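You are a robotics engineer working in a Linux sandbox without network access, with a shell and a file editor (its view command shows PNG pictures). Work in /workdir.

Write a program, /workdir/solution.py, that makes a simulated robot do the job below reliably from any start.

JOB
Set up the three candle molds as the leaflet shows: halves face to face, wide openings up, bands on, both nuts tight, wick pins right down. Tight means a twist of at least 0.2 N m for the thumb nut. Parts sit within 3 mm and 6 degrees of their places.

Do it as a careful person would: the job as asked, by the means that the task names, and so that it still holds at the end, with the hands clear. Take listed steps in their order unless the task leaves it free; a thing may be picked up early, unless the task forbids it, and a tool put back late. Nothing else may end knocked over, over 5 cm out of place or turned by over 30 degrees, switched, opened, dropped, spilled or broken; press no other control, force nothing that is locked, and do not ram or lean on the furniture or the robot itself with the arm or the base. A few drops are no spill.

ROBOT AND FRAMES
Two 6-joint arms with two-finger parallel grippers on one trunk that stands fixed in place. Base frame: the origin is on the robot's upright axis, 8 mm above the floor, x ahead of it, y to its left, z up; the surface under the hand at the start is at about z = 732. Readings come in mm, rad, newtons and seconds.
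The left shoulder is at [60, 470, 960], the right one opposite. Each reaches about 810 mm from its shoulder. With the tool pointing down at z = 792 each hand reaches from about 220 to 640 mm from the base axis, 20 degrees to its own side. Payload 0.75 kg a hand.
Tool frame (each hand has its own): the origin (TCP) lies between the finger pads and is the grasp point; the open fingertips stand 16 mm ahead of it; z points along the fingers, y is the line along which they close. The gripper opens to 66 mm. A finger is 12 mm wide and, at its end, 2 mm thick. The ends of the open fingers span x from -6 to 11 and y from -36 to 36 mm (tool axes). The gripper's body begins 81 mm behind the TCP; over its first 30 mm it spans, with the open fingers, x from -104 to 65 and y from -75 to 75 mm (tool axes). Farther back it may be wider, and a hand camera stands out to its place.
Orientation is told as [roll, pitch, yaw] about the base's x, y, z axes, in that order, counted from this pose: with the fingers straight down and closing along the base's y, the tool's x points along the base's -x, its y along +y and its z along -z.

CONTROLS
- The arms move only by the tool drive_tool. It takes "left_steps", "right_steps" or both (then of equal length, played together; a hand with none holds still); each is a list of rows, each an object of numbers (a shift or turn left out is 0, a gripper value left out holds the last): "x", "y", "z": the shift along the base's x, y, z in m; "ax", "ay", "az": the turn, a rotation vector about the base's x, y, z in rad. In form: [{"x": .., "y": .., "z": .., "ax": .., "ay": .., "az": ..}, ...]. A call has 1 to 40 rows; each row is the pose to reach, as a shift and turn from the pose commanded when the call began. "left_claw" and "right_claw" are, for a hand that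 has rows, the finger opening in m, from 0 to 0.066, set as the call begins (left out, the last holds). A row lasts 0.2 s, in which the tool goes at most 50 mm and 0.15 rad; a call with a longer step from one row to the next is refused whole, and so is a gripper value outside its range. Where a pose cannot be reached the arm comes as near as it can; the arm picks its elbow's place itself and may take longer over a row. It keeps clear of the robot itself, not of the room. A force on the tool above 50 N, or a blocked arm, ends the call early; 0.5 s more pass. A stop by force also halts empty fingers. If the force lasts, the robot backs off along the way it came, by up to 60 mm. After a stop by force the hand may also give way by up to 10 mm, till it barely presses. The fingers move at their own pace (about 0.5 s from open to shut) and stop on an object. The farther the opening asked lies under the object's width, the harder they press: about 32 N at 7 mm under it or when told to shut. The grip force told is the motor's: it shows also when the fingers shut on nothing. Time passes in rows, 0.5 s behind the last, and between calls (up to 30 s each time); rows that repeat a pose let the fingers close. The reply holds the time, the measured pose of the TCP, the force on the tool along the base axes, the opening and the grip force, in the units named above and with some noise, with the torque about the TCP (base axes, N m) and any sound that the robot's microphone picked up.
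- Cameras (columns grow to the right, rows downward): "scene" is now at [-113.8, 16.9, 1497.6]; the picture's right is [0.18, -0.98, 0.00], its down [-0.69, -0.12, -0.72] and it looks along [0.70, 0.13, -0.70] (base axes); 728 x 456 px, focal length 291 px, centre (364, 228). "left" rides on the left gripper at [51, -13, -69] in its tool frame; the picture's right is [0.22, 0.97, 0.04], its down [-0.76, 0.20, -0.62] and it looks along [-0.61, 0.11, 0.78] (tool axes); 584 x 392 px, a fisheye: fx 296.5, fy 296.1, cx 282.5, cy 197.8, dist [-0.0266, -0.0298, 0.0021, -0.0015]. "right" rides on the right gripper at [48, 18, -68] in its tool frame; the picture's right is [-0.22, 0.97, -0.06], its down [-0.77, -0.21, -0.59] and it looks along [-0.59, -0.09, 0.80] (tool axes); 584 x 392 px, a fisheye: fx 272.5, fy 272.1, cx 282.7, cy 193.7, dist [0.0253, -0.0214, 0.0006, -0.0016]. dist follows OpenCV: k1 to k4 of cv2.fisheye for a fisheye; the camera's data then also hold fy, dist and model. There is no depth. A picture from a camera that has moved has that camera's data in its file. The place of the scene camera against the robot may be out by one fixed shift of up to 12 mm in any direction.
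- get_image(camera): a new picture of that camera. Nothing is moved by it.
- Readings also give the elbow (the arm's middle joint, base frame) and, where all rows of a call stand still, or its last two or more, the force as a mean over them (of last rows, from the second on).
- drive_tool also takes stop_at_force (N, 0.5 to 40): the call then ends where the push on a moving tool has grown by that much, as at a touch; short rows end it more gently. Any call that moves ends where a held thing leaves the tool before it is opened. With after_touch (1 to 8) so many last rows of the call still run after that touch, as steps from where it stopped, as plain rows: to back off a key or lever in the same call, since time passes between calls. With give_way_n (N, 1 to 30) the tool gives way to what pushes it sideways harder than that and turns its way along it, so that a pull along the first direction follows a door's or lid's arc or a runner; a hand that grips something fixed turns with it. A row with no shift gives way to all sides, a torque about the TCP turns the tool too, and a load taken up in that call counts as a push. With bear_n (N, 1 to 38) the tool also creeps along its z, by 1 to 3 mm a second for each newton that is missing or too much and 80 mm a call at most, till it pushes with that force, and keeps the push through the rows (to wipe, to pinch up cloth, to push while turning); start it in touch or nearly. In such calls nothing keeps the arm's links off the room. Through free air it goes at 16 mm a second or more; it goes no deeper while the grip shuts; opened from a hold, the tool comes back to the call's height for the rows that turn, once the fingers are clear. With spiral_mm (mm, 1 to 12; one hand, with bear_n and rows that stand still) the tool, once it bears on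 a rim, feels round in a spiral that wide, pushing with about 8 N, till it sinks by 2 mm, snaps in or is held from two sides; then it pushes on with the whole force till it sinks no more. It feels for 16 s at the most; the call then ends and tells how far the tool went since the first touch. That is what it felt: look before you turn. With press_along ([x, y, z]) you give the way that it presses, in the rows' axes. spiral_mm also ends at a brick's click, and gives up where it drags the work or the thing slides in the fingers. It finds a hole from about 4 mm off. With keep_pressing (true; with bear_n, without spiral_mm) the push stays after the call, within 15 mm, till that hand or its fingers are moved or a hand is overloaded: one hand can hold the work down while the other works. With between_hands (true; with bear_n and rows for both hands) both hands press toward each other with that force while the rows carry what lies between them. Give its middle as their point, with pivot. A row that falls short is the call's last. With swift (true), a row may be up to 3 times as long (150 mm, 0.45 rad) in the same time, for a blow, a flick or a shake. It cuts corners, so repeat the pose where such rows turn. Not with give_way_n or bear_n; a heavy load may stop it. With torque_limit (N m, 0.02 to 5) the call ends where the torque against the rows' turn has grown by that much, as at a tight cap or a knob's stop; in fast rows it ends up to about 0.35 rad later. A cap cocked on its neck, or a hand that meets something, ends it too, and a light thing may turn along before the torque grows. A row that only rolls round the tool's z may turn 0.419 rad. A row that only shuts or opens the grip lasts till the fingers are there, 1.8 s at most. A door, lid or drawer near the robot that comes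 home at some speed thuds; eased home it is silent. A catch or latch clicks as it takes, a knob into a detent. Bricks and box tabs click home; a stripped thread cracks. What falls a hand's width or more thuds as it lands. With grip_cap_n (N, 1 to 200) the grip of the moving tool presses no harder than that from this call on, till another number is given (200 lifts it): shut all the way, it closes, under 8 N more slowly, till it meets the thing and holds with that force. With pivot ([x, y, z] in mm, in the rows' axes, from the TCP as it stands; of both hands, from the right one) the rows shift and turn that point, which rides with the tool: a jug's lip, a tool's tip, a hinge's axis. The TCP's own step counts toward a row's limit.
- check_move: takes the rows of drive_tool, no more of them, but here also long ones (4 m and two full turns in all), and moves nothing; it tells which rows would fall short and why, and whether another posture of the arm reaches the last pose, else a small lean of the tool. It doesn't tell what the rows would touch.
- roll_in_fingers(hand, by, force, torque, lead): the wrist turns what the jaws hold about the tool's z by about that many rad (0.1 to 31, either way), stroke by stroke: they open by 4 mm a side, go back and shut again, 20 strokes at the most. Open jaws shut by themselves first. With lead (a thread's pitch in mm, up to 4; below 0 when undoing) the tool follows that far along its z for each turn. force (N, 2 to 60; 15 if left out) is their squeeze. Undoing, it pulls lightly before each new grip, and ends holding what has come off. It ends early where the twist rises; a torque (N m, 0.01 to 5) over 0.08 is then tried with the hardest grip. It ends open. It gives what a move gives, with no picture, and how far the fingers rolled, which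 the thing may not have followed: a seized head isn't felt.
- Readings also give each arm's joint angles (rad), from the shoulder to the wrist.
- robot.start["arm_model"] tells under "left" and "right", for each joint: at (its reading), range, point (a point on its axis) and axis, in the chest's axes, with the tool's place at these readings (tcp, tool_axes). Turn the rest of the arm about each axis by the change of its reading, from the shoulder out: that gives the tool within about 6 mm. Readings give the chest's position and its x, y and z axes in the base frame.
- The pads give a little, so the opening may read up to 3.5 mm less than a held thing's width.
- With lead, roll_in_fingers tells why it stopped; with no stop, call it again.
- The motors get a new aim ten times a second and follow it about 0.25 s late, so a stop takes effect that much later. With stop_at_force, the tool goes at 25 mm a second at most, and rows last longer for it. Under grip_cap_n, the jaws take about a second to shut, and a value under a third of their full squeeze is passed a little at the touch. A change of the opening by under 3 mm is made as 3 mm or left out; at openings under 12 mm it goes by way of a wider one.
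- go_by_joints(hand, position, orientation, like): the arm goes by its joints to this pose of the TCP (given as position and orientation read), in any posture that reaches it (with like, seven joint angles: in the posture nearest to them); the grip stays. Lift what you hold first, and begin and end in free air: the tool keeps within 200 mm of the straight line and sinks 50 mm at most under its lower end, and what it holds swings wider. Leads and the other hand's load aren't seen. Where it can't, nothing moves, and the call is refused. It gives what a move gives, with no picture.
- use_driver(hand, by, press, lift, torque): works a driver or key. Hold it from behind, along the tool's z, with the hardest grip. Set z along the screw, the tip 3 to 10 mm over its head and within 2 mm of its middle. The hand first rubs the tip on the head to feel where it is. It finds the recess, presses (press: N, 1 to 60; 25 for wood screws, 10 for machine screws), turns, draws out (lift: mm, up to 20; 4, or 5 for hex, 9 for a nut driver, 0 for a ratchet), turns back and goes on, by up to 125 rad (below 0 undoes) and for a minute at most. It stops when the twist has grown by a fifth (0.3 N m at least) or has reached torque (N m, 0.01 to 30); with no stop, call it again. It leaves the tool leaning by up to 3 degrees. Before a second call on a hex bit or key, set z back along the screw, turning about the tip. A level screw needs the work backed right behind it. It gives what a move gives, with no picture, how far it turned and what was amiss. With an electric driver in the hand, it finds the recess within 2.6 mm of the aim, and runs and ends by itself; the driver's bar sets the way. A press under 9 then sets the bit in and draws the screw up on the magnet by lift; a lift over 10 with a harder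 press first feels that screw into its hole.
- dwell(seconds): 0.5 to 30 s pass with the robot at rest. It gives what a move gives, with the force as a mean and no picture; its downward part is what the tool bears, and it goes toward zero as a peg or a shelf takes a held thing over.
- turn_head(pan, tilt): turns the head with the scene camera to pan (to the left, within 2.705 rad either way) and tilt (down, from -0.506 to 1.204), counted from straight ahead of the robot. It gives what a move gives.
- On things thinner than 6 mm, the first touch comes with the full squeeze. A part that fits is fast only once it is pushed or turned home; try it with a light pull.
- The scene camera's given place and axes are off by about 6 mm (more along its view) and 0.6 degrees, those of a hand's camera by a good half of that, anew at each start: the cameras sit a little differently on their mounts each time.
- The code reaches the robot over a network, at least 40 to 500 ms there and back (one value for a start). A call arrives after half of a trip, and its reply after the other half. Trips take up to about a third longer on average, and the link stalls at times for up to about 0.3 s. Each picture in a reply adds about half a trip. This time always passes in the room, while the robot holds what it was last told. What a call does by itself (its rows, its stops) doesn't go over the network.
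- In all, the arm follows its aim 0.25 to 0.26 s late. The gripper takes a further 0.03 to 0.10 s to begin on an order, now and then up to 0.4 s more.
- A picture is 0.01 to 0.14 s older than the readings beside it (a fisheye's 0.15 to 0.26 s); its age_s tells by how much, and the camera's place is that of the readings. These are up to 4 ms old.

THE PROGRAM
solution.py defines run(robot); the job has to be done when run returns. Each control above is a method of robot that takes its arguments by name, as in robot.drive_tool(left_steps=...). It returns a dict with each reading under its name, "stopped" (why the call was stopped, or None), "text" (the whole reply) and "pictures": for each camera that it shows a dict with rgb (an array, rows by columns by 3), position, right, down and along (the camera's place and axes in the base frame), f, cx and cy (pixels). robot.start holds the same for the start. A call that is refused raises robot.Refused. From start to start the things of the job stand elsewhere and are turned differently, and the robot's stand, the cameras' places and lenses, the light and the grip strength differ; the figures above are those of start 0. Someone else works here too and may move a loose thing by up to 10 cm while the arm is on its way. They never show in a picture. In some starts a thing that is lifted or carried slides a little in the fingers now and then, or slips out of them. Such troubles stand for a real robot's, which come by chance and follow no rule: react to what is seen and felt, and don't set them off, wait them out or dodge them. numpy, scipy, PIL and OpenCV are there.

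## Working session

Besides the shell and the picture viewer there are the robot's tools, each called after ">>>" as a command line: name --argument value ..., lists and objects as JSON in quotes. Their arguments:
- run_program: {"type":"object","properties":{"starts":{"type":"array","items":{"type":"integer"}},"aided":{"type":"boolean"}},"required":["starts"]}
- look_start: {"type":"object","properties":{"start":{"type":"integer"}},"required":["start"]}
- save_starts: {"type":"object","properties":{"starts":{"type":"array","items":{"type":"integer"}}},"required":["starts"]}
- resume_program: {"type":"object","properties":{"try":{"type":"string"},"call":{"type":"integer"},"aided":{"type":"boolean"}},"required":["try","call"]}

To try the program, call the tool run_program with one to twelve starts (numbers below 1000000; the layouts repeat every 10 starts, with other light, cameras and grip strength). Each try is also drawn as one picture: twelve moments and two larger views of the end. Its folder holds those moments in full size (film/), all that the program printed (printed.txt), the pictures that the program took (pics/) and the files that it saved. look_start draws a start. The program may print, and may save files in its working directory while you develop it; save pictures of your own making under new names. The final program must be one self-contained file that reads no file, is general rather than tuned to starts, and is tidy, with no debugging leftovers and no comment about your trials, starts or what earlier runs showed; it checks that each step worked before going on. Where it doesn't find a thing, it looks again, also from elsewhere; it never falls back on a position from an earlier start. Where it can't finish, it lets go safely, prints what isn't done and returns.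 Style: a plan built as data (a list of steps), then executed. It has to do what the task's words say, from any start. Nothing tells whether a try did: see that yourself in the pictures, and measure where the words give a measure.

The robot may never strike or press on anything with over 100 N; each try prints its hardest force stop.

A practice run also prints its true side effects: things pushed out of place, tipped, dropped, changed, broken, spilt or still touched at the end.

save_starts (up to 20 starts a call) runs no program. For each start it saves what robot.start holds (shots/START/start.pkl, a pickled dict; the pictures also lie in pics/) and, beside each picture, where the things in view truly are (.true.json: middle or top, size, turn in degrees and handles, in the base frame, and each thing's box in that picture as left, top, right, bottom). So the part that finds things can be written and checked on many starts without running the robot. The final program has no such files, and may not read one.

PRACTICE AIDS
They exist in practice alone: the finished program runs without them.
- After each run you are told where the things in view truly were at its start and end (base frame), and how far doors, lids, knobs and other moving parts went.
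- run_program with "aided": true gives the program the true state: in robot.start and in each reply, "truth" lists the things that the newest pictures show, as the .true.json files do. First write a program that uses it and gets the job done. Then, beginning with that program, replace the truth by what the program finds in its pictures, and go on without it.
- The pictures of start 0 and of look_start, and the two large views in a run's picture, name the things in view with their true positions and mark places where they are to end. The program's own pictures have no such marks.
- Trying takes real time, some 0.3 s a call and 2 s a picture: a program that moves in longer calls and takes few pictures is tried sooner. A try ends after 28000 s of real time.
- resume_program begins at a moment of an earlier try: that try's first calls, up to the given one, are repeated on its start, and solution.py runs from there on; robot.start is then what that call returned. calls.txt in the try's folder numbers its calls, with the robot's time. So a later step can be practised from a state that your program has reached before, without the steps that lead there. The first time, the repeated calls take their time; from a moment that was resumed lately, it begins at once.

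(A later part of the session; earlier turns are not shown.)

```bash
cd /workdir && cat src/j_job.py
```

```text
# --------------------------------------------------------------------------
# The steps of the job
# --------------------------------------------------------------------------

# A part's place on the base: where its origin goes, its heading, the height at which it first meets the other parts,
# and how far beside its place it hovers, enters, and is pushed at the end.
Seat = namedtuple("Seat", "name place yaw entry beside", defaults=[(0, 0, 0)])
HOVER, SEAT_MM, SEAT_ANGLE = 12, 3, 6 * DEG
LIGHT_GRIP, HARD_GRIP = 10, 200
# Twists (N m) as read at the wrist, whose own friction makes up about 0.05 of them.
SNUG_TWIST, LEAST_TWIST, TIGHT_TWIST = 0.14, 0.28, 0.35
BASE_WEIGHT, STUD_GRIP = 11.5, 110


@lru_cache(None)
def column(x, y):
    return block((-x, -y, -200), (x, y, 200))


def strength(reach, wrist_reach):
    """How many newtons a hand can lift with its fingers and its wrist that far out from the shoulder."""
    return (13400 - 16 * wrist_reach) / reach - 3


def best_tilt(T, scale, enough):
    """How many newtons the arms can lift at the base's studs, and the tilted pose that shares the load to that end."""
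    options = []
    for degrees in sorted(range(-18, 19, 3), key=abs):
        P = T @ turned(np.eye(4), degrees * DEG * Y, np.sign(degrees) * 150 * scale * X)
        studs = apply(P, scale * np.array([(x, 0, STUD_GRIP) for x in STUDS]))[:, :2]
        shares = norm(studs[::-1] - apply(P, 12 * Z)[:2], axis=1) / norm(studs[1] - studs[0])
        reaches = norm(studs - ((60, 470), (60, -470)), axis=1)
        options.append((min(*(strength(reaches, reaches - 140) / shares), enough), P))
    return max(options, key=lambda option: option[0])


class Job(Hands):
    failed_lifts = 0

    def survey(self):
        """Find the hand cameras' mounts and the parts."""
        self.call("turn_head", pan=0.1, tilt=0.85)
        view = self.overview()
        for arm in self.arms:
            shots = [(View(self.robot.start["pictures"][arm.side]), self.robot.start[arm.side + "_gripper_width"]),
                     (self.picture(arm.side), arm.opening)]
            arm.camera.value = find_mount(shots, arm.camera.value)
            A = adjoint(inverse(arm.camera.value))
            arm.camera.loosen(A @ spread(0.4, 0.3) @ A.T)
        for name in ("plate", "bridge", "base"):
            if not self.loose(name):
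                self.discover(view, self.head, name)
        self.find_base()
        self.middle = self.base.middle()[1]
        self.find_leaflet()
        self.sweep(LOOSE_KINDS)
        self.find_pin_block()

    def find_base(self):
        """Its y is to point away from the robot."""
        self.search_for("base")
        self.base = self.loose("base")[0]
        if self.base.pose()[0, 1] < 0:
            self.base.relabel(rot(np.pi * Z))

    def find_leaflet(self):
        """The leaflet is the white card that leans back behind the base."""
        behind = apply(inverse(self.base.pose()), GRID)[..., 1] > 55
        white = GRID[ndimage.binary_opening((self.table_tones()[..., 2] > 0.25) & behind, iterations=2)]
        if len(white) > 100:
            R = max(turns(Z, *range(-20, 21)), key=lambda R: (white @ R[:, 0] < (white @ R[:, 0]).min() + 14).sum())
            x, y, _ = (white @ R).T
            ends = y[x < x.min() + 30].min() - 8, y[x < x.min() + 30].max() + 8
            corners = [(x.min() + back, end, self.kit.table + z) for end in ends
                       for back, z in ((-6, 0), (150, 0), (75, 330), (150, 330))]
            self.walls = [Solid(corners @ R.T)]
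            note('leaflet', self.walls[0].corners[[0, 4], :2])  # DEV

    def find_pin_block(self):
        pins = sorted((part.middle() for part in self.loose("pin") if part.trust > 1), key=lambda p: p[1])
        if len(pins) > 1:
            along = unit((pins[-1] - pins[0]) * (1, 1, 0))
            row = np.linspace(pins[0] - 22 * along, pins[-1] + 22 * along, 40) * (1, 1, 0) + (self.kit.table + 40) * Z
            self.pin_block = balls(np.vstack([row + aside * np.cross(Z, along) for aside in (-15, 0, 15)]), 0)

    def wood(self):
        """Points on the wooden boards and rests, with the piece of its rest that the plate may hide."""
        wood = GRID[self.table_tones()[..., 0] > 0.06] + (self.kit.table + 10) * Z
        for part in self.loose("nut") + self.loose("band"):
            wood = wood[norm(wood - part.middle(), axis=1) > part.shape.high[0] + 20]
        for plate in self.loose("plate"):
            wood = np.vstack([wood, apply(plate.pose(), plate.shape.points * (0.4, 1.4, 0))])
        return wood

    def footprint_gap(self, poses, points):
        """How near the base in any of these poses comes to the points, as seen from above."""
        footprint = column(*self.base.shape.high[:2].round())
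        return min(footprint.placed(T).distance(points[:, :3]).min(initial=99) for T in poses)

    def working_place(self, wood):
        """Where the base is to stand: close to the robot, where both hands reach it from above."""
        places = [pose((x, y, self.kit.table), rot(-np.pi / 2 * Z)) for x in (264, 254) for y in (15, 35, -5)]
        return max(places, key=lambda T: min(self.footprint_gap([T], wood), 15))

    def base_lies_flat(self):
        return apply(self.base.pose(), self.base.shape.corners * (1, 1, 0))[:, 2].max() < self.kit.table + 4

    def base_within_reach(self):
        T = self.base.pose()
        near = abs(T[0, 3] - 259) < 17 and abs(T[1, 3] - 15) < 35
        return near and angle(T[:3, 1], X) < 5 * DEG and self.base_lies_flat()

    def lifting_place(self, wood, others):
        """Where to slide the base so that the arms can lift it, and the parts that are in the way."""
        start, need = self.base.pose(), BASE_WEIGHT + 2 + 2 * self.failed_lifts
        bother = 1 / (1 + 3 * self.failed_lifts)
        clouds = ([wood] + [part.cloud() for part in others]
                  + [np.linspace(*wall.corners[[0, 4]]) for wall in self.walls])
        margins = [min(self.footprint_gap([start], cloud) - 1, 3 + 7 * bother) for cloud in clouds]
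        best = best_tilt(start, self.kit.scale, need)[0] + 0.4 * bother, start, []
        for size in np.geomspace(1, 0.1, 1500):
            T = (start if size > 0.5 else best[1]) @ exp(size * chance.normal(0, (45, 45, 0, 0, 0, 0.3)))
            step = log(inverse(start) @ T)
            merit = best_tilt(T, self.kit.scale, need)[0] - bother * (norm(step[:2]) + 150 * abs(step[5])) / 300
            if merit > best[0]:
                way = between(start, T, 4)
                met = [self.footprint_gap(way, cloud) < margin for cloud, margin in zip(clouds, margins)]
                blocking = list(itertools.compress(others, met[1:]))
                merit -= 1.5 * bother * len(blocking)
                if len(blocking) == sum(met) and merit > best[0]:
                    best = merit, T, blocking
        note('  lifting place', best[0], log(inverse(start) @ best[1]) * (1, 1, 0, 0, 0, 57), [p.name for p in best[2]])  # DEV
        return best[1:]

    def bring_base(self):
        """Clear the working place and carry the base there; where it is too heavy to lift, first slide it nearer."""
        slid = False
        for arm in filter(self.held, self.arms):
            self.put_away(arm)
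        for _ in range(12):
            if self.base_within_reach():
                return
            self.find_lost()
            wood, others = self.wood(), [part for part in self.loose() if part is not self.base]
            goal = self.working_place(wood)
            may_slide = not slid and self.base_lies_flat()
            place, blocking = self.lifting_place(wood, others) if may_slide else (self.base.pose(), [])
            blocking += [part for part in others if self.footprint_gap([goal], part.cloud()) < 20
                         or self.footprint_gap([goal], part.middle()[None]) < (80 if part.name == "bridge" else 55)
                         or part.name == "half" and self.footprint_gap(between(place, goal, 9)[1:], part.cloud()) < 25]
            if blocking:
                lane = Solid(np.vstack([column(215, 95).placed(T).corners for T in (goal, place)]))
                self.set_aside(blocking[0], lane)
            elif np.allclose(place, self.base.pose()):
                Carrying(self, self.base_way(goal, others), (STUD_GRIP,), BASE_WEIGHT).run()
            else:
                Carrying(self, between(self.base.pose(), place, 3), (50, 85, STUD_GRIP), BASE_WEIGHT / 3).run()
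                slid = True
        raise Trouble("the base doesn't get to its working place")

    def base_way(self, goal, others):
        """The poses through which the base is carried: tilted toward the weaker arm at first, and just high enough."""
        start = self.base.pose()
        stops = between(best_tilt(start, self.kit.scale, 1.6 * BASE_WEIGHT)[1], goal, 5)
        top = max([30] + [part.cloud()[:, 2].max() - self.kit.table for part in others
                          if self.footprint_gap(between(start, goal, 9)[1:], part.cloud()) < 25])
        lows = [apply(T, self.base.shape.corners)[:, 2].min() - self.kit.table for T in stops]
        note('  tilt', angle(stops[0][:3, 2], Z) / DEG, 'top', top)  # DEV
        return ([start, shifted(stops[0], 12 * Z)] + [shifted(T, (top + 28 - low) * Z) for T, low in zip(stops, lows)]
                + [shifted(goal, 5 * Z)])

    def look_at_base(self):
        """Look at it with each free hand's camera; gives what was made out of it and of the parts that it bears."""
        seen = set()
        for arm in self.free_arms(self.base.middle()):
            points = apply(self.base.pose(), np.array([(x, 0, 70) for x in SOCKETS]))
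            if self.face([arm], points, 250, 50, Y, self.parts):
                seen |= self.made_out(self.look(arm, self.base)[1])
        return seen

    def made_out(self, fits):
        """What fits of the base and the parts that it bears; nothing if the plate, which shows best, doesn't."""
        seen = {part for part in [self.base] + self.seated() if part in fits and fits[part].good()}
        return seen if seen >= fits.keys() & self.seated("plate") else set()

    def seat_pose(self, seat):
        return pose(self.kit.scale * np.array(seat.place), rot(seat.yaw * DEG * Z))

    def occupant(self, seat):
        return next((part for part in self.seated() if part.seat == seat), None)

    def sits_in(self, part, seat):
        """Whether the part's top is where the seat wants it.

        A nut may be farther down its stud, and a band, which its mold half hides, may seem farther off.
        """
        T, handling = inverse(self.seat_pose(seat)) @ part.seen_from(self.base)[0], HANDLING[part.name]
        tops = self.kit.scale * np.array(handling.keys) + part.shape.high[2] * Z
        floor = (-np.inf, -np.inf, 0 if part.name == "nut" and T[2, 3] > -12 else -np.inf)
        miss = min(norm(np.maximum(apply(T, tops) - tops @ R.T, floor), axis=1).max() for R in handling.alike)
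        note('  sits', part.name, apply(T, tops) - tops, rotvec(T[:3, :3]) / DEG)  # DEV
        return max(miss / SEAT_MM, angle(T[:3, 2], Z) / SEAT_ANGLE) < (1.5 if part.name == "band" else 1)

    def confirm(self, part, arm=None):
        """Make sure by eye that a part sits in its seat; if not, it and what it holds up count as loose again."""
        for slope in (None, 55, 35)[arm is None:]:
            if slope:
                part.shake(2, 3, apply(part.pose(), part.shape.high[2] * Z))
                points = apply(part.pose(), part.shape.points[part.shape.points[:, 2] > part.shape.high[2] - 15][::6])
                arm = self.face(self.free_arms(part.middle()), points, max(170, 1.6 * part.shape.high[0]), slope,
                                ignoring=[part])
            fit = arm and self.look(arm, part)[1].get(part)
            if fit and fit.good() and self.sits_in(part, part.seat):
                return True
        mold = part.seat.place[0] if part.name == "half" else None
        for other in self.seated():
            if other is part or other.seat.place[0] == mold and other.seat.place[1] <= 0:
                other.unseat()
        return False

    def check_molds(self, suspects):
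        """Make sure of these seated parts, unless the plate covers them; tells whether they all sit right."""
        return bool(self.seated("plate")) or all([self.confirm(part) for part in suspects if part.seat])

    def allow_for_play(self):
        """The base may have been nudged, and each part may lie anywhere within the play of its seat."""
        self.base.shake((1, 1, 0.1), (0.02, 0.02, 0.3), self.base.pose()[:3, 3])
        for part in self.seated():
            if part.name != "nut":
                part.value = self.seat_pose(part.seat)
                part.renew(0 * part.own(), spread(*HANDLING[part.name].play))

    def strays(self):
        """The loose parts that lie on the base or against it, the halves last."""
        over = block(self.base.shape.low, self.base.shape.high + 99 * Z).placed(self.base.pose())
        return [part for part in sorted(self.loose(), key=lambda part: part.name == "half")
                if part is not self.base and part.trust > 0 and over.distance(part.cloud()[:, :3]).min() < 3]

    def clear_base(self, seat):
        """Take the loose parts off the base, but for one of the seat's kind, which may turn out to sit in it."""
        for part in self.strays():
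            if part in self.parts and self.inspect(part) and part.name == seat.name and self.sits_in(part, seat):
                part.attach(self.base)
                part.seat = seat
                return
        self.find_lost()
        for part in self.strays():
            if part in self.parts and (part.name != seat.name or len(self.strays()) > 1):
                self.set_aside(part, None)

    def fit(self, seat):
        """Fetch a part and put it in its seat."""
        arm = next(filter(self.held, self.arms), None)
        if arm and (self.held(arm).name != seat.name or self.strays()):
            arm = self.put_away(arm)
        if self.strays():
            self.clear_base(seat)
        if not self.occupant(seat):
            goal, lift = self.base.pose() @ self.seat_pose(seat), seat.entry * self.kit.scale + HOVER
            arm = arm or self.fetch(seat.name, goal, lift, self.strays())
            checkpoint(self, 'holding')  # DEV
            (PinInsertion if seat.name == "pin" else Insertion)(self, arm, seat).run()

    def run_down(self, seat):
        Screwing(self, seat).run_down()

    def touch_down(self, seat):
        Screwing(self, seat).turn_till(SNUG_TWIST)

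    def tighten(self, seat):
        Screwing(self, seat).turn_till(TIGHT_TWIST)

    def recover(self, setbacks):
        """Take stock after a step went wrong; where it keeps going wrong, the hand begins afresh."""
        for arm in self.arms:
            if not self.held(arm):
                self.set_fingers({arm: max(arm.opening + SPARE_OPENING, 30)}, grip_cap_n=HARD_GRIP)
< truncated lines 278-301 >
... suppress(Trouble):
                    way_out(arm)
        for arm in 2 * sorted(self.arms, key=lambda arm: -arm.pose()[2, 3]):
            with suppress(Trouble):
                self.park(arm)


class Carrying:
    """Moving the base through some poses with both hands, which hold its studs and bear that many newtons."""

    def __init__(self, job, way, heights, load):
        self.job, self.way, self.load = job, way, load
        self.grips = {arm: self.best_grip(arm, x, heights) for arm, x in zip(job.arms, STUDS)}

    def best_grip(self, arm, x, heights):
        """Of the grips that do for the whole way, the one that leaves the arm the most strength."""
        room, best = Room(self.job, [self.job.base]), (0, None)
        for grip in grips([(x, 0, z) for z in heights], range(0, 360, 10), 8, range(30, 80, 7), depth=8, ways=[1]):
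            tools = [grip.tool(T, self.job.kit.scale, 0) for T in self.way]
            reaches = [norm((backed(tools[1], mm)[:3, 3] - arm.shoulder)[:2]) for mm in (0, arm.hand)]
            rating = (max(strength(*reaches), 1) * heights[0] / grip.point[2]
                      * ramp(arm.path_slack([arm.joints(T) for T in tools]), 0, 0.12))
            if rating > best[0]:
                path = [arm.joints(P) for T0, T1 in zip(tools, tools[1:]) for P in between(T0, T1, 3)]
                rating *= ramp(min(room.rate(arm, tools[0], 30, 0), room.rate(arm, tools[-1], 30, 0)), 0, 0.5)
                rating *= ramp(min(room.gap(arm, q, open_hand(8)) for q in path), 0, 15) * (arm.path_slack(path) > 0.05)
                best = max(best, (rating, grip), key=lambda pair: pair[0])
        note('  stud grip', arm.side, best[0], best[1] and (best[1].tool(self.way[0], 1)[:3, 2].round(2).tolist(), best[1].point[2]))  # DEV
        if best[1] is None:
            raise Trouble("the base's studs can't be reached")
        return best[1]

    def tools(self, T):
        return {arm: grip.tool(T, self.job.kit.scale, 0) for arm, grip in self.grips.items()}

    def take(self):
        job, base = self.job, self.job.base
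        for arm, T in self.tools(base.pose()).items():
            job.travel(arm, backed(T, BACK_OFF), 40)
        for arm in job.arms:
            fit = job.look(arm, base)[1].get(base)
            if fit and not fit.good():
                raise Trouble("the base isn't where it was")
        for arm, T in self.tools(base.pose()).items():
            job.reach_in(arm, T)
        job.set_fingers(dict.fromkeys(job.arms, 0))

    def go(self, T):
        job, tools = self.job, self.tools(T)
        for _ in range(3):
            if min(arm.opening for arm in job.arms) < 3:
                raise Trouble("a stud isn't in the fingers")
            count = int(max(norm((arm.pose() - tools[arm])[:3, 3]) for arm in job.arms) / 10) + 2
            job.move({arm: [arm.joints(P) for P in between(arm.pose(), tools[arm], count)[1:]] for arm in job.arms})
            note('  carry', *[arm.pose()[:3, 3] - tools[arm][:3, 3] for arm in job.arms], *[arm.trim[1] * 1000 for arm in job.arms])  # DEV
            if max((tools[arm] - arm.pose())[2, 3] for arm in job.arms) < 7:
                return
        job.failed_lifts += 1
        raise Trouble("the base is too heavy this far out")

    def leave(self, T):
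        """Let the base down at T, or else straight down onto whatever is under it."""
        job, tools = self.job, self.tools(self.way[-1] if T is None else T)
        if T is None:
            left, right = (apply(arm.pose(), TIP - 8 * Z) for arm in job.arms)
            T = pose((left + right) / 2, rot(heading(right - left) * Z))
            tools = {arm: shifted(arm.pose(), (tools[arm] - arm.pose())[2, 3] * Z) for arm in job.arms}
            job.base.rest_at(shifted(T, (job.kit.table + 10 - T[2, 3]) * Z), 20, 6, fallen=True)
        elif T is self.way[0]:
            job.base.shake((8, 8, 0.2), (0.05, 0.05, 3), T[:3, 3])
        else:
            job.base.rest_at(T, 8, 3)
        for arm in job.arms:
            arm.load, arm.trim = 0, np.zeros(6)
        with suppress(Trouble):
            job.play({arm: np.linspace(arm.command, arm.commands([arm.joints(tools[arm])])[0], 12) for arm in job.arms})
        job.set_fingers(dict.fromkeys(job.arms, 40))
        job.move({arm: arm.line(arm.pose(), backed(arm.pose(), BACK_OFF)) for arm in job.arms})

    def run(self):
        job, end = self.job, self.way[0]
        self.take()
        correction = (job.base.pose() - self.way[0])[:3, 3]
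        try:
            for arm in job.arms:
                arm.load = self.load / 2
            for T, share in zip(self.way[1:], np.linspace(1, 0, len(self.way) - 1)):
                if norm((T - self.way[0])[:2, 3]) > 20:
                    end = None
                self.go(shifted(T, share * correction))
            end = shifted(T, (job.kit.table - T[2, 3]) * Z)
        finally:
            self.leave(end)
        if not job.look_at_base():
            raise Trouble("the base isn't where it was put")


class Insertion:
    """Putting the held part into its seat. Places are told from the seat, along the axes of the part that guides it."""

    # SURE: how well (mm) its place has to be known; SWING: by how many degrees the hand's own camera may misjudge it;
    # STRAY: how far (mm) it may slide aside on the way down; PRESS: how far (mm) past its seat it is driven;
    # SHORT: how high (mm) over its seat it may be let go; PECKS: how often it is aimed anew.
    GUIDE, SURE, SWING, STRAY, PRESS, SHORT, PECKS = "base", 0.6, 0, 9, 4, SEAT_MM, 12

    def __init__(self, job, arm, seat):
        self.job, self.arm, self.seat, self.part = job, arm, seat, job.held(arm)
        self.entry = seat.entry * job.kit.scale
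        self.keys = job.kit.scale * np.array(HANDLING[seat.name].keys)
        self.guide = (job.seated(self.GUIDE) + [job.base])[0]
        self.check_load()
        job.allow_for_play()
        goal = job.base.pose() @ job.seat_pose(seat)
        self.part.relabel((inverse(job.best_turn(arm, goal, self.entry + HOVER)) @ goal)[:3, :3])
        self.goal = inverse(self.guide.pose()) @ goal

    def tool(self, *offset):
        """The tool pose that puts the part that far from its seat."""
        return self.guide.pose() @ shifted(self.goal, offset) @ inverse(self.part.value)

    def offsets(self):
        return apply(self.part.seen_from(self.guide)[0], self.keys) - apply(self.goal, self.keys)

    def height(self):
        return self.offsets()[:, 2].mean()

    def doubt(self):
        """The key point that is least well known against the guide: how badly, along which way, and where it is."""
        T, J = self.part.seen_from(self.guide)
        R, doubts = self.part.pose()[:3, :3], []
        for key in self.keys:
            K = (R @ np.c_[np.eye(3), -skew(key)] @ J)[:2]
            values, vectors = np.linalg.eigh(K @ self.job.belief.cov @ K.T)
            doubts.append((np.sqrt(values[1]), np.r_[vectors[:, 1], 0], apply(self.part.pose(), key)))
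        return max(doubts, key=lambda doubt: doubt[0])

    def check_load(self):
        if not self.job.check_load(self.arm):
            raise Trouble(f"the {self.part.name} isn't in the fingers as it should be")

    def sight(self):
        """Look with the hand's own camera, then with the other hand's till the part's place is well known."""
        job, other = self.job, self.job.other(self.arm)
        self.check_load()
        self.part.slip(0, self.SWING, 0)
        for slope, enough in ((30, self.SURE), (30, self.SURE), (55, 2.5 * self.SURE), (15, 2.5 * self.SURE)):
            doubt, blind, key = self.doubt()
            note('  doubt', doubt, blind[:2], 'at', self.offsets())  # DEV
            points = key - HOVER / 2 * Z + np.array([(0, 0, 5), (0, 0, -3)])
            if doubt < enough or not job.face([other], points, 170, slope, blind, [self.part]):
                break
            job.look(other, self.part)
        if job.base in job.fits and not job.made_out(job.fits):
            raise Trouble("the base isn't where it was")
        if norm(other.pose()[:3, 3] - self.part.middle()) < 330:
            job.park(other)

    def sink(self, x, y):
        """Go down in short pushes as far as the part goes; gives the height that is left."""
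        while True:
            height = min(self.height(), self.entry)
            push = 6 if height > self.entry - 4 else 12
            self.job.glide(self.arm, self.tool(x, y, max(height - push, -self.PRESS)), push / 3, gain=0)
            note('  sink', self.offsets())  # DEV
            if norm(self.offsets().mean(0)[:2] - (x, y)) > self.STRAY:
                return self.entry
            if self.height() > height - 3 or self.height() < 2:
                return self.height()

    def enter(self):
        """Aim and go down; where the part lands on a rim, lift it and aim again."""
        job, arm, part = self.job, self.arm, self.part
        hover, aside, _ = self.seat.beside
        job.travel(arm, self.tool(0, hover, self.entry + HOVER))
        for attempt in range(self.PECKS):
            if attempt % 2 == 0:
                self.sight()
            x, y = chance.normal(0, min(0.1 * attempt, 0.6), 2)
            job.settle(arm, self.tool(x, y + aside, self.entry + 4), apply(part.value, self.keys))
            note('  settled', self.offsets(), 'attempt', attempt + 1)  # DEV
            if self.sink(x, y + aside) < self.SHORT:
                return
            job.glide(arm, self.tool(x, y + aside, self.entry + 6), 4)
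            part.shake(0.3, 1, arm.pose()[:3, 3])
        raise Trouble(f"the {part.name} doesn't go in")

    def finish(self):
        job, arm = self.job, self.arm
        _, aside, home = self.seat.beside
        if home != aside:
            job.glide(arm, self.tool(0, aside, 3), 2, gain=0)
            job.glide(arm, self.tool(0, home, 3), 2, gain=0)
        job.glide(arm, self.tool(0, home, -self.PRESS), 2, gain=0)
        note('  home', self.offsets())  # DEV
        job.let_go(arm, job.base)

    def run(self):
        job, part = self.job, self.part
        self.enter()
        self.finish()
        part.seat = self.seat
        if not job.confirm(part, self.arm):
            raise Trouble(f"the {part.name} doesn't sit right")
        if not job.check_molds([other for other, fit in job.fits.items() if fit.score < 0.45]):
            raise Trouble("another part has left its seat")


class PinInsertion(Insertion):
    GUIDE, SURE, SWING, STRAY, PRESS, SHORT, PECKS = "bridge", 0.5, 6, 5, 0, 10, 20


class Screwing:
    """Turning a nut on its stud, stroke by stroke."""

    # FEED: the thread's mm per rad; STROKE: the rad that the wrist turns in one go;
    # DOWN: how high (mm) over the bridge a nut that rests on it may seem to be.
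    FEED, STROKE, DOWN = 1.25 / (2 * np.pi), 5.2, 3.5

    def __init__(self, job, seat):
        self.job, self.nut = job, job.occupant(seat)
        self.grip = HANDLING["nut"].fitting[0]
        self.arm = job.free_arms(self.nut.middle())[0]
        job.park(job.other(self.arm))
        job.travel(self.arm, backed(self.arm.forward(self.posture()), BACK_OFF), self.grip.width + SPARE_OPENING)
        self.look()

    def height(self):
        return self.nut.value[2, 3] - BRIDGE_TOP * self.job.kit.scale

    def posture(self):
        """The joint angles at which a stroke begins."""
        scale = self.job.kit.scale
        T = self.job.base.pose() @ pose((scale * self.nut.seat.place[0], 0, scale * BRIDGE_TOP + max(self.height(), 0)))
        return np.r_[self.arm.joints(self.grip.tool(T, scale))[:5], -self.STROKE / 2]

    def look(self):
        self.nut.shake((0.1, 0.1, 0.4), 0.3)
        self.job.base.shake((1, 1, 0.1), (0.02, 0.02, 1), self.nut.middle())
        fits = self.job.look(self.arm, self.nut)[1]
        note('  nut', self.height(), 'base', self.job.base.pose()[:2, 3], heading(self.job.base.pose()[:, 0]) / DEG)  # DEV
        if self.nut not in self.job.made_out(fits):
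            raise Trouble("the nut isn't where it was")

    def grasp(self, force):
        job, arm = self.job, self.arm
        job.play({arm: [arm.command - (self.STROKE / 2 + arm.angles()[5]) * np.eye(6)[5]]})
        job.settle(arm, arm.forward(self.posture()), within=1.5)
        job.set_fingers({arm: 0}, 7, grip_cap_n=force)
        if abs(arm.opening + 1 - self.grip.width * job.kit.scale) > 6:
            raise Trouble("the fingers missed the nut")

    def release(self):
        eased = np.r_[self.arm.command[:5], self.arm.reading[5]]
        self.job.play({self.arm: [eased] * 4}, {self.arm: self.grip.width + SPARE_OPENING}, grip_cap_n=HARD_GRIP)
        self.look()

    def turn(self, by):
        arm, before = self.arm, self.arm.reading[5]
        self.job.play({arm: [arm.command + by * np.eye(6)[5]] * 2})
        self.nut.value = shifted(self.nut.value, (before - arm.reading[5]) * self.FEED * Z)
        note(f'  turned {arm.reading[5] - before:.3f} lag {arm.command[5] - arm.reading[5]:.3f} twist {arm.twist:.2f} open {arm.opening}')  # DEV

    def stroke(self, force, twist, most=STROKE):
        """Turn by some rad at most, in steps that shrink as the twist nears that much; gives the twist reached."""
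        arm, twists, reached, step = self.arm, [0, 0], 0, 0.04
        self.grasp(force)
        while reached < twist and most > 0:
            self.turn(min(step, most))
            most -= step
            twists = twists[-2:] + [arm.twist]
            reached = max(reached, np.mean(twists), arm.twist - 0.1)
            if reached > LEAST_TWIST and arm.twist < reached - 0.07:
                break
            felt = max(reached, *twists)
            if felt > 0.13:
                step = np.clip(twist - felt - 0.05, 0.03, 1.5 * step)
            else:
                step = min(max(0.25, self.height() - 2), 2 * step)
        self.release()
        return reached

    def leave(self):
        self.job.glide(self.arm, backed(self.arm.pose(), BACK_OFF), 8)
        if self.height() > self.DOWN:
            self.nut.unseat()
            raise Trouble("the nut doesn't run down")

    def run_down(self):
        """Stop a little over the bridge: pressing on one end alone would lever the other end up."""
        stuck = max(self.height() - 2, self.DOWN)
        for strokes in range(12):
            left = (self.height() - 0.9) / self.FEED
            if left < 1 or strokes == 5 and self.height() > stuck:
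                break
            if self.stroke(LIGHT_GRIP, SNUG_TWIST, min(left, self.STROKE)) >= SNUG_TWIST or left < self.STROKE:
                break
        self.leave()

    def turn_till(self, twist):
        """Turn till the twist is that much, or nearly so where the fingers keep slipping."""
        done = any(self.stroke(HARD_GRIP, twist) >= enough for enough in [twist] * 2 + [min(twist, LEAST_TWIST)] * 4)
        self.leave()
        if not done:
            raise Trouble("the nut doesn't get tight")
```

>>> run_program --starts '[82,83,84,85,86,87,88,89,90,91]' --aided false

```text
start 82: the simulator could not run this start; take another

start 83: the simulator could not run this start; take another

start 84: the simulator could not run this start; take another

start 85: the program ran to its end; ended at 1772 s after 588 calls; force stops 0; side effects: none; picture: runs/039_start85/film.png
truly, at the start (base frame, mm): mold base middle [546.0, 67.0, 805.0], turned -93.0 degrees; mold half middle [325.0, 392.0, 778.0], turned -158.0 degrees; mold half middle [449.0, 591.0, 778.0], turned -2.0 degrees; mold half middle [359.0, 243.0, 778.0], turned -175.0 degrees; mold half middle [566.0, 446.0, 785.0], turned -61.0 degrees; mold half middle [639.0, 79.0, 778.0], turned -146.0 degrees; mold half middle [433.0, 278.0, 778.0], turned 176.0 degrees; mold band middle [538.0, -162.0, 749.0], turned 104.0 degrees; wick pin middle [590.0, -187.0, 807.0], turned -94.0 degrees; mold band middle [534.0, -257.0, 749.0], turned 76.0 degrees; wick pin middle [585.0, -243.0, 807.0], turned -94.0 degrees; mold band middle [577.0, -358.0, 747.0], turned 112.0 degrees; wick pin middle [581.0, -299.0, 807.0], turned -94.0 degrees; pouring plate middle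 [462.0, 56.0, 761.0], turned -91.0 degrees; pin bridge middle [317.0, 20.0, 748.0], turned -85.0 degrees; thumb nut middle [427.0, -181.0, 742.0], turned -109.0 degrees
truly, at the end (base frame, mm): mold base middle [271.0, 15.0, 805.0], turned -89.0 degrees; mold half middle [280.0, 95.0, 785.0], turned -89.0 degrees; mold half middle [259.0, 95.0, 785.0], turned 91.0 degrees; mold half middle [262.0, -65.0, 785.0], turned 91.0 degrees; mold half middle [283.0, -65.0, 785.0], turned -89.0 degrees; mold half middle [261.0, 15.0, 785.0], turned 91.0 degrees; mold half middle [282.0, 16.0, 785.0], turned -89.0 degrees; mold band middle [271.0, 16.0, 811.0], turned -88.0 degrees; wick pin middle [590.0, -186.0, 807.0], turned -94.0 degrees; mold band middle [534.0, -257.0, 749.0], turned 76.0 degrees; wick pin middle [585.0, -242.0, 807.0], turned -94.0 degrees; mold band middle [270.0, 95.0, 811.0], turned 91.0 degrees; wick pin middle [581.0, -298.0, 807.0], turned -94.0 degrees; pouring plate middle [462.0, 56.0, 761.0], turned -91.0 degrees; pin bridge middle [458.0, -434.0, 748.0], turned 177.0 degrees; thumb nut middle [427.0, -181.0, 742.0], turned -109.0 degrees
Setback in 'stand the middle front half against it': the half has slipped out
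Setback in 'slide the right band on': the band isn't where it was
Setback in 'slide the right band on': the band isn't where it was
Setback in 'slide the right band on': the band isn't where it was
Setback in 'slide the right band on': the band isn't where it was
Setback in 'slide the right band on': the band isn't where it was
Setback in 'slide the right band on': the band isn't where it was
Setback in 'slide the right band on': the band isn't where it was
Setback in 'slide the right band on': the band isn't where it was
Setback in 'slide the right band on': the band isn't where it was
Setback in 'slide the right band on': the band isn't where it was
Setback in 'slide the right band on': the band isn't where it was
Setback in 'slide the right band on': the band isn't where it was
Not done: slide the right band on; lay the pouring plate over the studs; set the pin bridge on the plate; set the left nut on its stud; run the left nut down; set the right nut on its stud; run the right nut down; bring the right nut onto the bridge; tighten the left nut; tighten the right nut; check that the left nut is still tight; push the left wick pin right down; push the middle wick pin right down; push the right wick pin right down

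start 86: the simulator could not run this start; take another

start 87: the simulator could not run this start; take another

start 88: the simulator could not run this start; take another

start 89: the simulator could not run this start; take another

start 90: the simulator could not run this start; take another

start 91: the simulator could not run this start; take another
```

```bash
cd /workdir && df -h /workdir /tmp | cat; free -m; du -sh runs; ls runs | tail -5; ls runs/039_start85 | head; ls runs/039_start85/pics | wc -l; ls runs/039_start85/pics | tail -30; tail -30 runs/039_start85/calls.txt | cut -c1-160
```

```text
Filesystem      Size  Used Avail Use% Mounted on
/dev/vda        252G   14G   68G  17% /
/dev/vda        252G   14G   68G  17% /
               total        used        free      shared  buff/cache   available
Mem:            3983         425        3459          13         394        3558
Swap:              0           0           0
12G	runs
039_start87
039_start88
039_start89
039_start90
039_start91
calls.txt
film
film.png
pics
printed.txt
solution.py
356
601_left.json
601_left.png
606_left.json
606_left.png
610_right.json
610_right.png
612_left.json
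612_left.png
614_left.json
614_left.png
616_left.json
616_left.png
621_left.json
621_left.png
624_right.json
624_right.png
626_left.json
626_left.png
628_left.json
628_left.png
634_left.json
634_left.png
637_right.json
637_right.png
639_left.json
639_left.png
641_left.json
641_left.png
643_left.json
643_left.png
559 1648.5 s drive_tool
560 1648.6 s get_image
561 1650.5 s drive_tool
562 1651.9 s drive_tool
563 1660.0 s drive_tool
564 1668.8 s drive_tool
565 1668.9 s get_image
566 1677.3 s drive_tool
567 1685.5 s drive_tool
568 1685.7 s get_image
569 1691.7 s drive_tool
570 1691.9 s get_image
571 1700.3 s drive_tool
572 1700.5 s get_image
573 1702.3 s drive_tool
574 1703.8 s drive_tool
575 1711.9 s drive_tool
576 1720.6 s drive_tool
577 1720.8 s get_image
578 1729.1 s drive_tool
579 1737.3 s drive_tool
580 1737.5 s get_image
581 1742.8 s drive_tool
582 1743.0 s get_image
583 1750.5 s drive_tool
584 1750.7 s get_image
585 1758.6 s drive_tool
586 1758.8 s get_image
587 1767.2 s drive_tool
588 1771.8 s drive_tool
```

View /workdir/runs/039_start85/film.png

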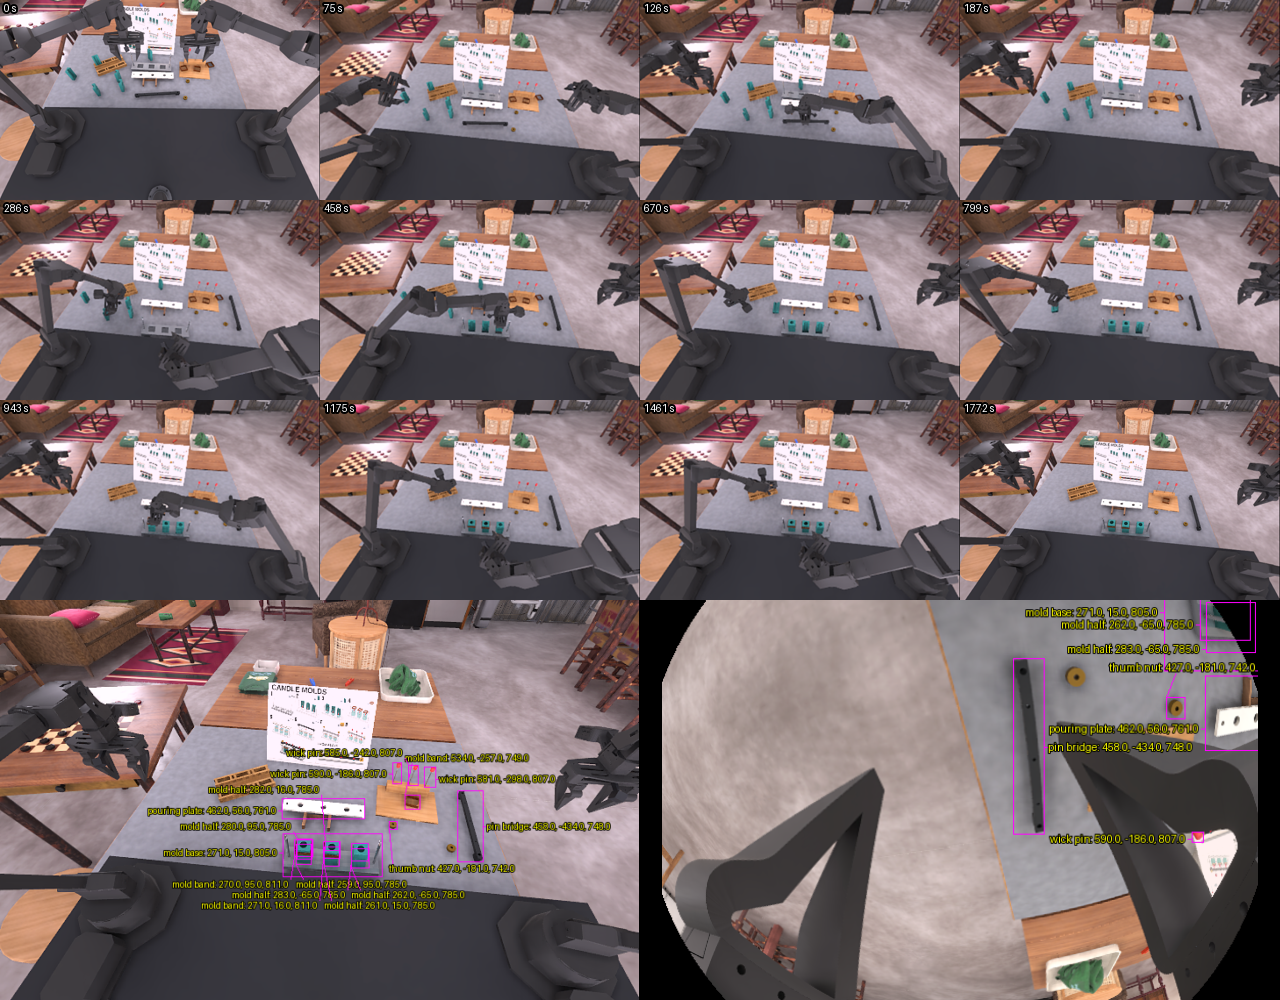

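```bash
cd /workdir && cat src/i_hands.py
```

```text
# --------------------------------------------------------------------------
# Picking parts up and putting them down
# --------------------------------------------------------------------------

Hold = namedtuple("Hold", "rating arm grip turn")
NO_HOLD, ANY_HOLD = Hold(0, None, None, None), Hold(1, None, None, None)
POOR_HOLD = 0.04


def best_pair(takes, leaves=None):
    """The hold that does best both for taking and for leaving a part."""
    leaves = dict.fromkeys(takes, ANY_HOLD) if leaves is None else leaves
    return max((hold._replace(rating=hold.rating * leaves[key].rating * hold.grip.merit)
                for key, hold in takes.items() if key in leaves), key=lambda hold: hold.rating, default=NO_HOLD)


class Hands(Rig):
    def holds(self, room, name, T, lift, keys):
        """Of the (arm, grip) pairs, those that work on a part at T, best first."""
        found = []
        for arm, grip in keys:
            best = NO_HOLD
            for turn in HANDLING[name].alike:
                rating = room.rate(arm, grip.tool(T @ pose(R=turn), self.kit.scale), grip.width * self.kit.scale, lift)
                if rating > best.rating:
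                    best = Hold(rating, arm, grip, turn)
                if rating == 1:
                    break
            found += [best] * int(best.rating > 0)
        return {hold[1:3]: hold for hold in sorted(found, key=lambda hold: -hold.rating * hold.grip.merit)}

    def takes(self, part, without=(), odd=False):
        handling = HANDLING[part.name]
        choice = handling.fitting + handling.others + (odd_grips(part.name) if odd else [])
        return self.holds(Room(self, [part, *without]), part.name, part.pose(), handling.lift,
                          itertools.product(self.arms, choice))

    def any_takes(self, part):
        """The holds that work on a part, with makeshift ones if the usual ones do badly."""
        takes = self.takes(part)
        return takes if best_pair(takes).rating > POOR_HOLD else self.takes(part, odd=True)

    def free_space(self, keep_out=None):
        """For each cell of the table, how far the bare mat reaches around it."""
        bare = (np.abs(self.table_tones()) < (0.035, 0.035, 0.35)).all(-1)
        taken = np.vstack([other.cloud()[:, :2] for other in self.parts if other.parent not in self.arms])
        bare &= cKDTree(taken).query(GRID[..., :2])[0] > CELL
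        for solid in self.base.solids()[:1] + [keep_out] * (keep_out is not None):
            bare &= solid.distance(WORK_AREA + (self.kit.table + 10) * Z).reshape(bare.shape) > 0
        return CELL * ndimage.distance_transform_edt(bare)

    def bare_places(self, part, space, rests):
        """Poses in which the part could rest on the bare mat, with how roomy they are (0 to 1), in random order."""
        places = []
        for spot in chance.permutation(GRID[(space > 25) & (GRID[..., 0] < 620)])[:1500]:
            R = rot(chance.uniform(-np.pi, np.pi) * Z) @ chance.choice(rests)
            T = part.shape.resting(R, spot + self.kit.table * Z)
            outline = part.cloud(T)[::3, :2] - GRID[0, 0, :2]
            least = ndimage.map_coordinates(space, outline.T / CELL, order=1).min()
            if least > 14:
                places.append((0.3 + 0.7 * ramp(least, 14, 45) * ramp(outline[:, 0].min(), 20, 110), T))
        return places

    def stopover(self, part, takes, leaves, keep_out=None):
        """The best hold and place for putting a part on the table, as near upright as can be, to be taken anew."""
        space, best = self.free_space(keep_out), (0, None, None)
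        rests = KINDS[part.name].rests[part.name == "pin":]
        for _, alike in itertools.groupby(rests, lambda R: round(R[2, 2])):
            if takes and best[0] == 0:
                best = self.best_place(part, takes, leaves, self.bare_places(part, space, list(alike)))
        return best

    def best_place(self, part, takes, leaves, places):
        firsts, seconds = ([key for arm in self.arms for key in [key for key in holds if key[0] is arm][:8]]
                           for holds in (takes, leaves))
        room, limit, best = Room(self, [part]), best_pair(takes).rating, (0, None, None)
        reach = [max(min(norm((arm.shoulder - T[:3, 3])[:2]) for arm, _ in keys)
                     for keys in (firsts, seconds or firsts)) for _, T in places]
        places = sorted(((roominess * (1 - ramp(abs(far - 400), 100, 350)), T)
                         for (roominess, T), far in zip(places, reach)), key=lambda place: -round(place[0], 1))
        for tried, (roominess, T) in enumerate(places):
            if best[0] > limit * roominess * (1 - tried / 400):
                break
            first = best_pair(takes, self.holds(room, part.name, T, 30, firsts))
            if first.rating * roominess > best[0]:
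                second = best_pair(self.holds(room, part.name, T, 30, seconds), leaves)
                rating = first.rating * roominess * (0.01 + second.rating)
                if rating > best[0]:
                    best = rating, first, T
        return best

    def pick(self, part, hold, lift=0):
        """Take a part from where it lies, or from the other hand."""
        arm, giver, width = hold.arm, part.parent, hold.grip.width * self.kit.scale
        part.relabel(hold.turn)
        T, R = hold.grip.tool(part.pose(), self.kit.scale), part.pose()[:3, :3]
        note('pick', part.name, part.middle(), arm.side, 'rating', hold.rating, 'lean', angle(T[:3, 2], -Z) / DEG, 'width', width, 'camera', 'above' if T[2, 0] > 0 else 'below')  # DEV
        self.travel(arm, backed(T, BACK_OFF), WIDE_OPEN)
        for _ in range(3):
            fit = self.look(arm, part)[1].get(part)
            part.relabel(max(HANDLING[part.name].alike, key=lambda turn: np.vdot(part.pose()[:3, :3] @ turn, R)))
            before, T = T, hold.grip.tool(part.pose(), self.kit.scale)
            change = log(inverse(before) @ T)
            if fit is None or not fit.good() or norm(change[:3]) > 20 or norm(change[3:]) > 15 * DEG:
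                raise Trouble(f"the {part.name} isn't where it was")
            if norm(change[:3]) < 3:
                break
            self.glide(arm, backed(T, BACK_OFF))
        self.glide(arm, backed(T, 32), opening=width + SPARE_OPENING + 4)
        self.reach_in(arm, T)
        part.attach(arm)
        part.width = width
        self.set_fingers({arm: 0})
        note('  width', arm.opening, 'of', width)  # DEV
        part.shake(1.5, 2)
        part.slip(2, 3)
        if abs(arm.opening + 1 - width) > 6:
            self.snags.append(T)
            self.let_go(arm, giver)
            raise Trouble(f"the fingers missed the {part.name}")
        if giver:
            self.draw_back(giver, 2.5 * BACK_OFF)
        self.glide(arm, shifted(T, max(lift, HANDLING[part.name].lift) * Z), 8)

    def reach_in(self, arm, T):
        """Bring the open fingers round a part: line them up, go in, and stop if they meet something."""
        def miss():
            return apply(inverse(T) @ arm.pose(), TIP) - TIP

        if norm(miss()[:2]) > 3:
            self.settle(arm, backed(T, 30), within=3)
        for attempt in range(3):
            self.glide(arm, T, 6, gain=0)
            if norm(miss()) > 4: note('  reach miss', miss(), 'attempt', attempt, arm.trim * 1000)  # DEV
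            if norm(miss()) > SNAG * (1 if attempt else 1.5):
                self.snags.append(T)
                self.glide(arm, backed(T, BACK_OFF))
                raise Trouble("something is in the fingers' way")
            arm.note_lag(0.4 if attempt else 0.6)
            if norm(miss()) < 1.4:
                break

    def draw_back(self, arm, mm=BACK_OFF):
        self.set_fingers({arm: arm.opening + SPARE_OPENING})
        self.glide(arm, backed(arm.pose(), mm), 8)

    def let_go(self, arm, parent):
        """Leave the held part with its new parent."""
        part = self.held(arm)
        part.attach(parent)
        part.shake(1.5, 2)
        self.draw_back(arm)

    def hand_over(self, part, takes, leaves):
        """Pick a part up and pass it to the other hand in the air, so that it can be left; gives that arm."""
        pairs = [pair for pair in itertools.product(takes.values(), leaves.values()) if pair[0].arm is not pair[1].arm]
        room, best = Room(self, [part]), (0,)
        for pair in itertools.islice(itertools.cycle(pairs), 6000):
            first, second = pair
            T = pose(chance.normal((390, 0, self.kit.table + 220), 35), rot(chance.normal(0, 2, 3)))
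            tools = [hold.grip.tool(T, self.kit.scale) for hold in pair]
            giving, taking = first.arm.joints(tools[0]), second.arm.joints(tools[1])
            slack = min(first.arm.slack(giving), second.arm.slack(taking),
                        first.arm.slack(first.arm.joints(backed(tools[0], 2.5 * BACK_OFF))))
            rating = first.rating * second.rating * ramp(slack, 0, 0.5)
            if rating > best[0]:
                rating *= ramp(arm_gap(second.arm, taking, open_hand(WIDE_OPEN), first.arm.cloud(giving)), 0, 30)
            if rating > best[0]:
                rating *= min(room.rate(hold.arm, tool, hold.grip.width, 30) for hold, tool in zip(pair, tools))
                best = max(best, (rating, first, second, T), key=lambda option: option[0])
        if best[0] == 0:
            raise Trouble(f"the {part.name} can't be turned upright")
        _, first, second, T = best
        note('  hand over', best[0], T[:3, 3], 'up', T[:3, 2])  # DEV
        self.pick(part, first)
        self.check_load(first.arm)
        self.travel(first.arm, T @ inverse(part.value))
        self.check_load(first.arm)
        self.pick(part, second._replace(turn=np.eye(3)))
        self.park(first.arm)
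        return second.arm

    def check_load(self, arm):
        """See how the part sits in the fingers; tells whether it was made out."""
        part = self.held(arm)
        for least in (CLEAR_SCORE, KEEP_SCORE, KEEP_SCORE):
            self.check_fingers(arm)
            fit = self.look(arm, part)[1].get(part)
            if fit and fit.good() and fit.score > least:
                return True
            part.slip(6, 12)
        return False

    def best_turn(self, arm, T, lift):
        """Of the poses that look the same as T, the one in which the held part is best left."""
        part = self.held(arm)
        room = Room(self, [part])
        options = [T @ pose(R=turn) for turn in HANDLING[part.name].alike]
        ratings = [room.rate(arm, P @ inverse(part.value), arm.opening, lift) for P in options]
        if max(ratings) == 0:
            raise Trouble(f"the {part.name} can't be put there as it is held")
        return options[np.argmax(ratings)]

    def put_down(self, arm, T):
        part = self.held(arm)
        self.check_load(arm)
        T = self.best_turn(arm, T, 25)
        note('put down', part.name, T[:3, 3])  # DEV
        self.travel(arm, shifted(T, 25 * Z) @ inverse(part.value))
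        self.check_load(arm)
        T = shifted(T, (self.kit.table - apply(T, part.shape.corners)[:, 2].min()) * Z)
        self.settle(arm, shifted(T, 6 * Z) @ inverse(part.value), within=2)
        self.glide(arm, shifted(T, -4 * Z) @ inverse(part.value), 2, gain=0)
        note('  rests at', part.pose()[2, 3] - T[2, 3], 'up', T[2, 2])  # DEV
        self.let_go(arm, None)

    def put_away(self, arm):
        """Put the held part on any bare place."""
        part = self.held(arm)
        space, room = self.free_space(), Room(self, [part])
        for rest in KINDS[part.name].rests[part.name == "pin":] + [part.pose()[:3, :3]]:
            places = self.bare_places(part, space, [rest @ turn for turn in HANDLING[part.name].alike])
            ratings = [roominess * room.rate(arm, T @ inverse(part.value), arm.opening, 25)
                       / (600 + norm(T[:3, 3] - part.middle())) for roominess, T in places]
            if any(ratings):
                return self.put_down(arm, places[np.argmax(ratings)][1])
        return self.put_anyhow(arm)

    def put_anyhow(self, arm):
        """Lower the held part, as it hangs, onto the barest spot nearby."""
        part = self.held(arm)
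        merits = self.free_space() - 0.2 * norm((GRID - part.middle())[..., :2], axis=-1)
        spot = WORK_AREA[merits.argmax()] + self.kit.table * Z
        T = part.shape.resting(part.pose()[:3, :3], spot) @ inverse(part.value)
        self.travel(arm, shifted(T, max(0, self.kit.table + 3 - open_hand(WIDE_OPEN).lowest(T)) * Z))
        self.draw_back(arm)
        self.drop(part)

    def fetch(self, name, T, lift, near):
        """Pick up a part of this kind, one of the near ones if any, so that it can be left at T; gives the arm."""
        inspected = []
        for _ in range(12):
            self.search_for(name)
            near = [part for part in near if part in self.loose(name)]
            leaves = self.holds(Room(self, near), name, T, lift, itertools.product(self.arms, HANDLING[name].fitting))
            if not leaves:
                raise Trouble(f"the place for the {name} can't be reached")
            offers = {part: self.takes(part) for part in near or self.loose(name)}
            part = max(offers, key=lambda part: min(best_pair(offers[part], leaves).rating, 0.7) + 0.1 * part.trust
                       + 0.3 * best_pair(offers[part]).rating + 0.2 * (part in inspected))
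            if part not in inspected:
                self.inspect(part)
                inspected.append(part)
                continue
            takes = self.any_takes(part)
            if name == "bridge" and takes and not part.upright:
                return self.hand_over(part, takes, leaves)
            hold, (rating, first, place) = best_pair(takes, leaves), (0, None, None)
            if hold.rating < (0.03 if name == "pin" else 0.3):
                rating, first, place = self.stopover(part, takes, leaves)
                note('  direct', hold.rating, 'stopover', rating, 'take', best_pair(takes).rating)  # DEV
            rise = lift * (norm((part.pose() - T)[:2, 3]) < 25)
            if rating > 1.5 * hold.rating:
                self.pick(part, first, rise)
                self.put_down(first.arm, place)
            elif hold.rating > 0.02:
                self.pick(part, hold, rise)
                return hold.arm
            else:
                self.make_room(part, takes)
            inspected, near = [], []
        raise Trouble(f"no {name} could be taken")

    def make_room(self, part, takes):
        """Move a neighbour that keeps the hand from a part, or else shift the part itself in any way."""
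        middle, hold = part.middle(), best_pair(takes)
        near = sorted((other for other in self.loose() if other not in (part, self.base)),
                      key=lambda other: norm(other.cloud()[:, :2] - middle[:2], axis=1).min())
        for count, neighbour in enumerate(near[:5], 1):
            if best_pair(self.takes(part, near[:count])).rating > max(POOR_HOLD, 2 * hold.rating):
                return self.set_aside(neighbour, block((-150, -150, -99), (150, 150, 99)).placed(pose(middle)))
        return self.shift(part, hold)

    def shift(self, part, hold):
        if hold is NO_HOLD:
            if part.fallen:
                self.dismiss(part)
            raise Trouble(f"the {part.name} can't be reached")
        self.pick(part, hold)
        self.put_away(hold.arm)

    def set_aside(self, part, keep_out):
        if not self.inspect(part):
            return
        takes = self.any_takes(part)
        from_above = dict.fromkeys(itertools.product(self.arms, HANDLING[part.name].fitting[:2]), ANY_HOLD)
        _, hold, place = self.stopover(part, takes, from_above, keep_out)
        if hold is None:
            self.shift(part, best_pair(takes))
        else:
            self.pick(part, hold)
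            self.put_down(hold.arm, place)
```

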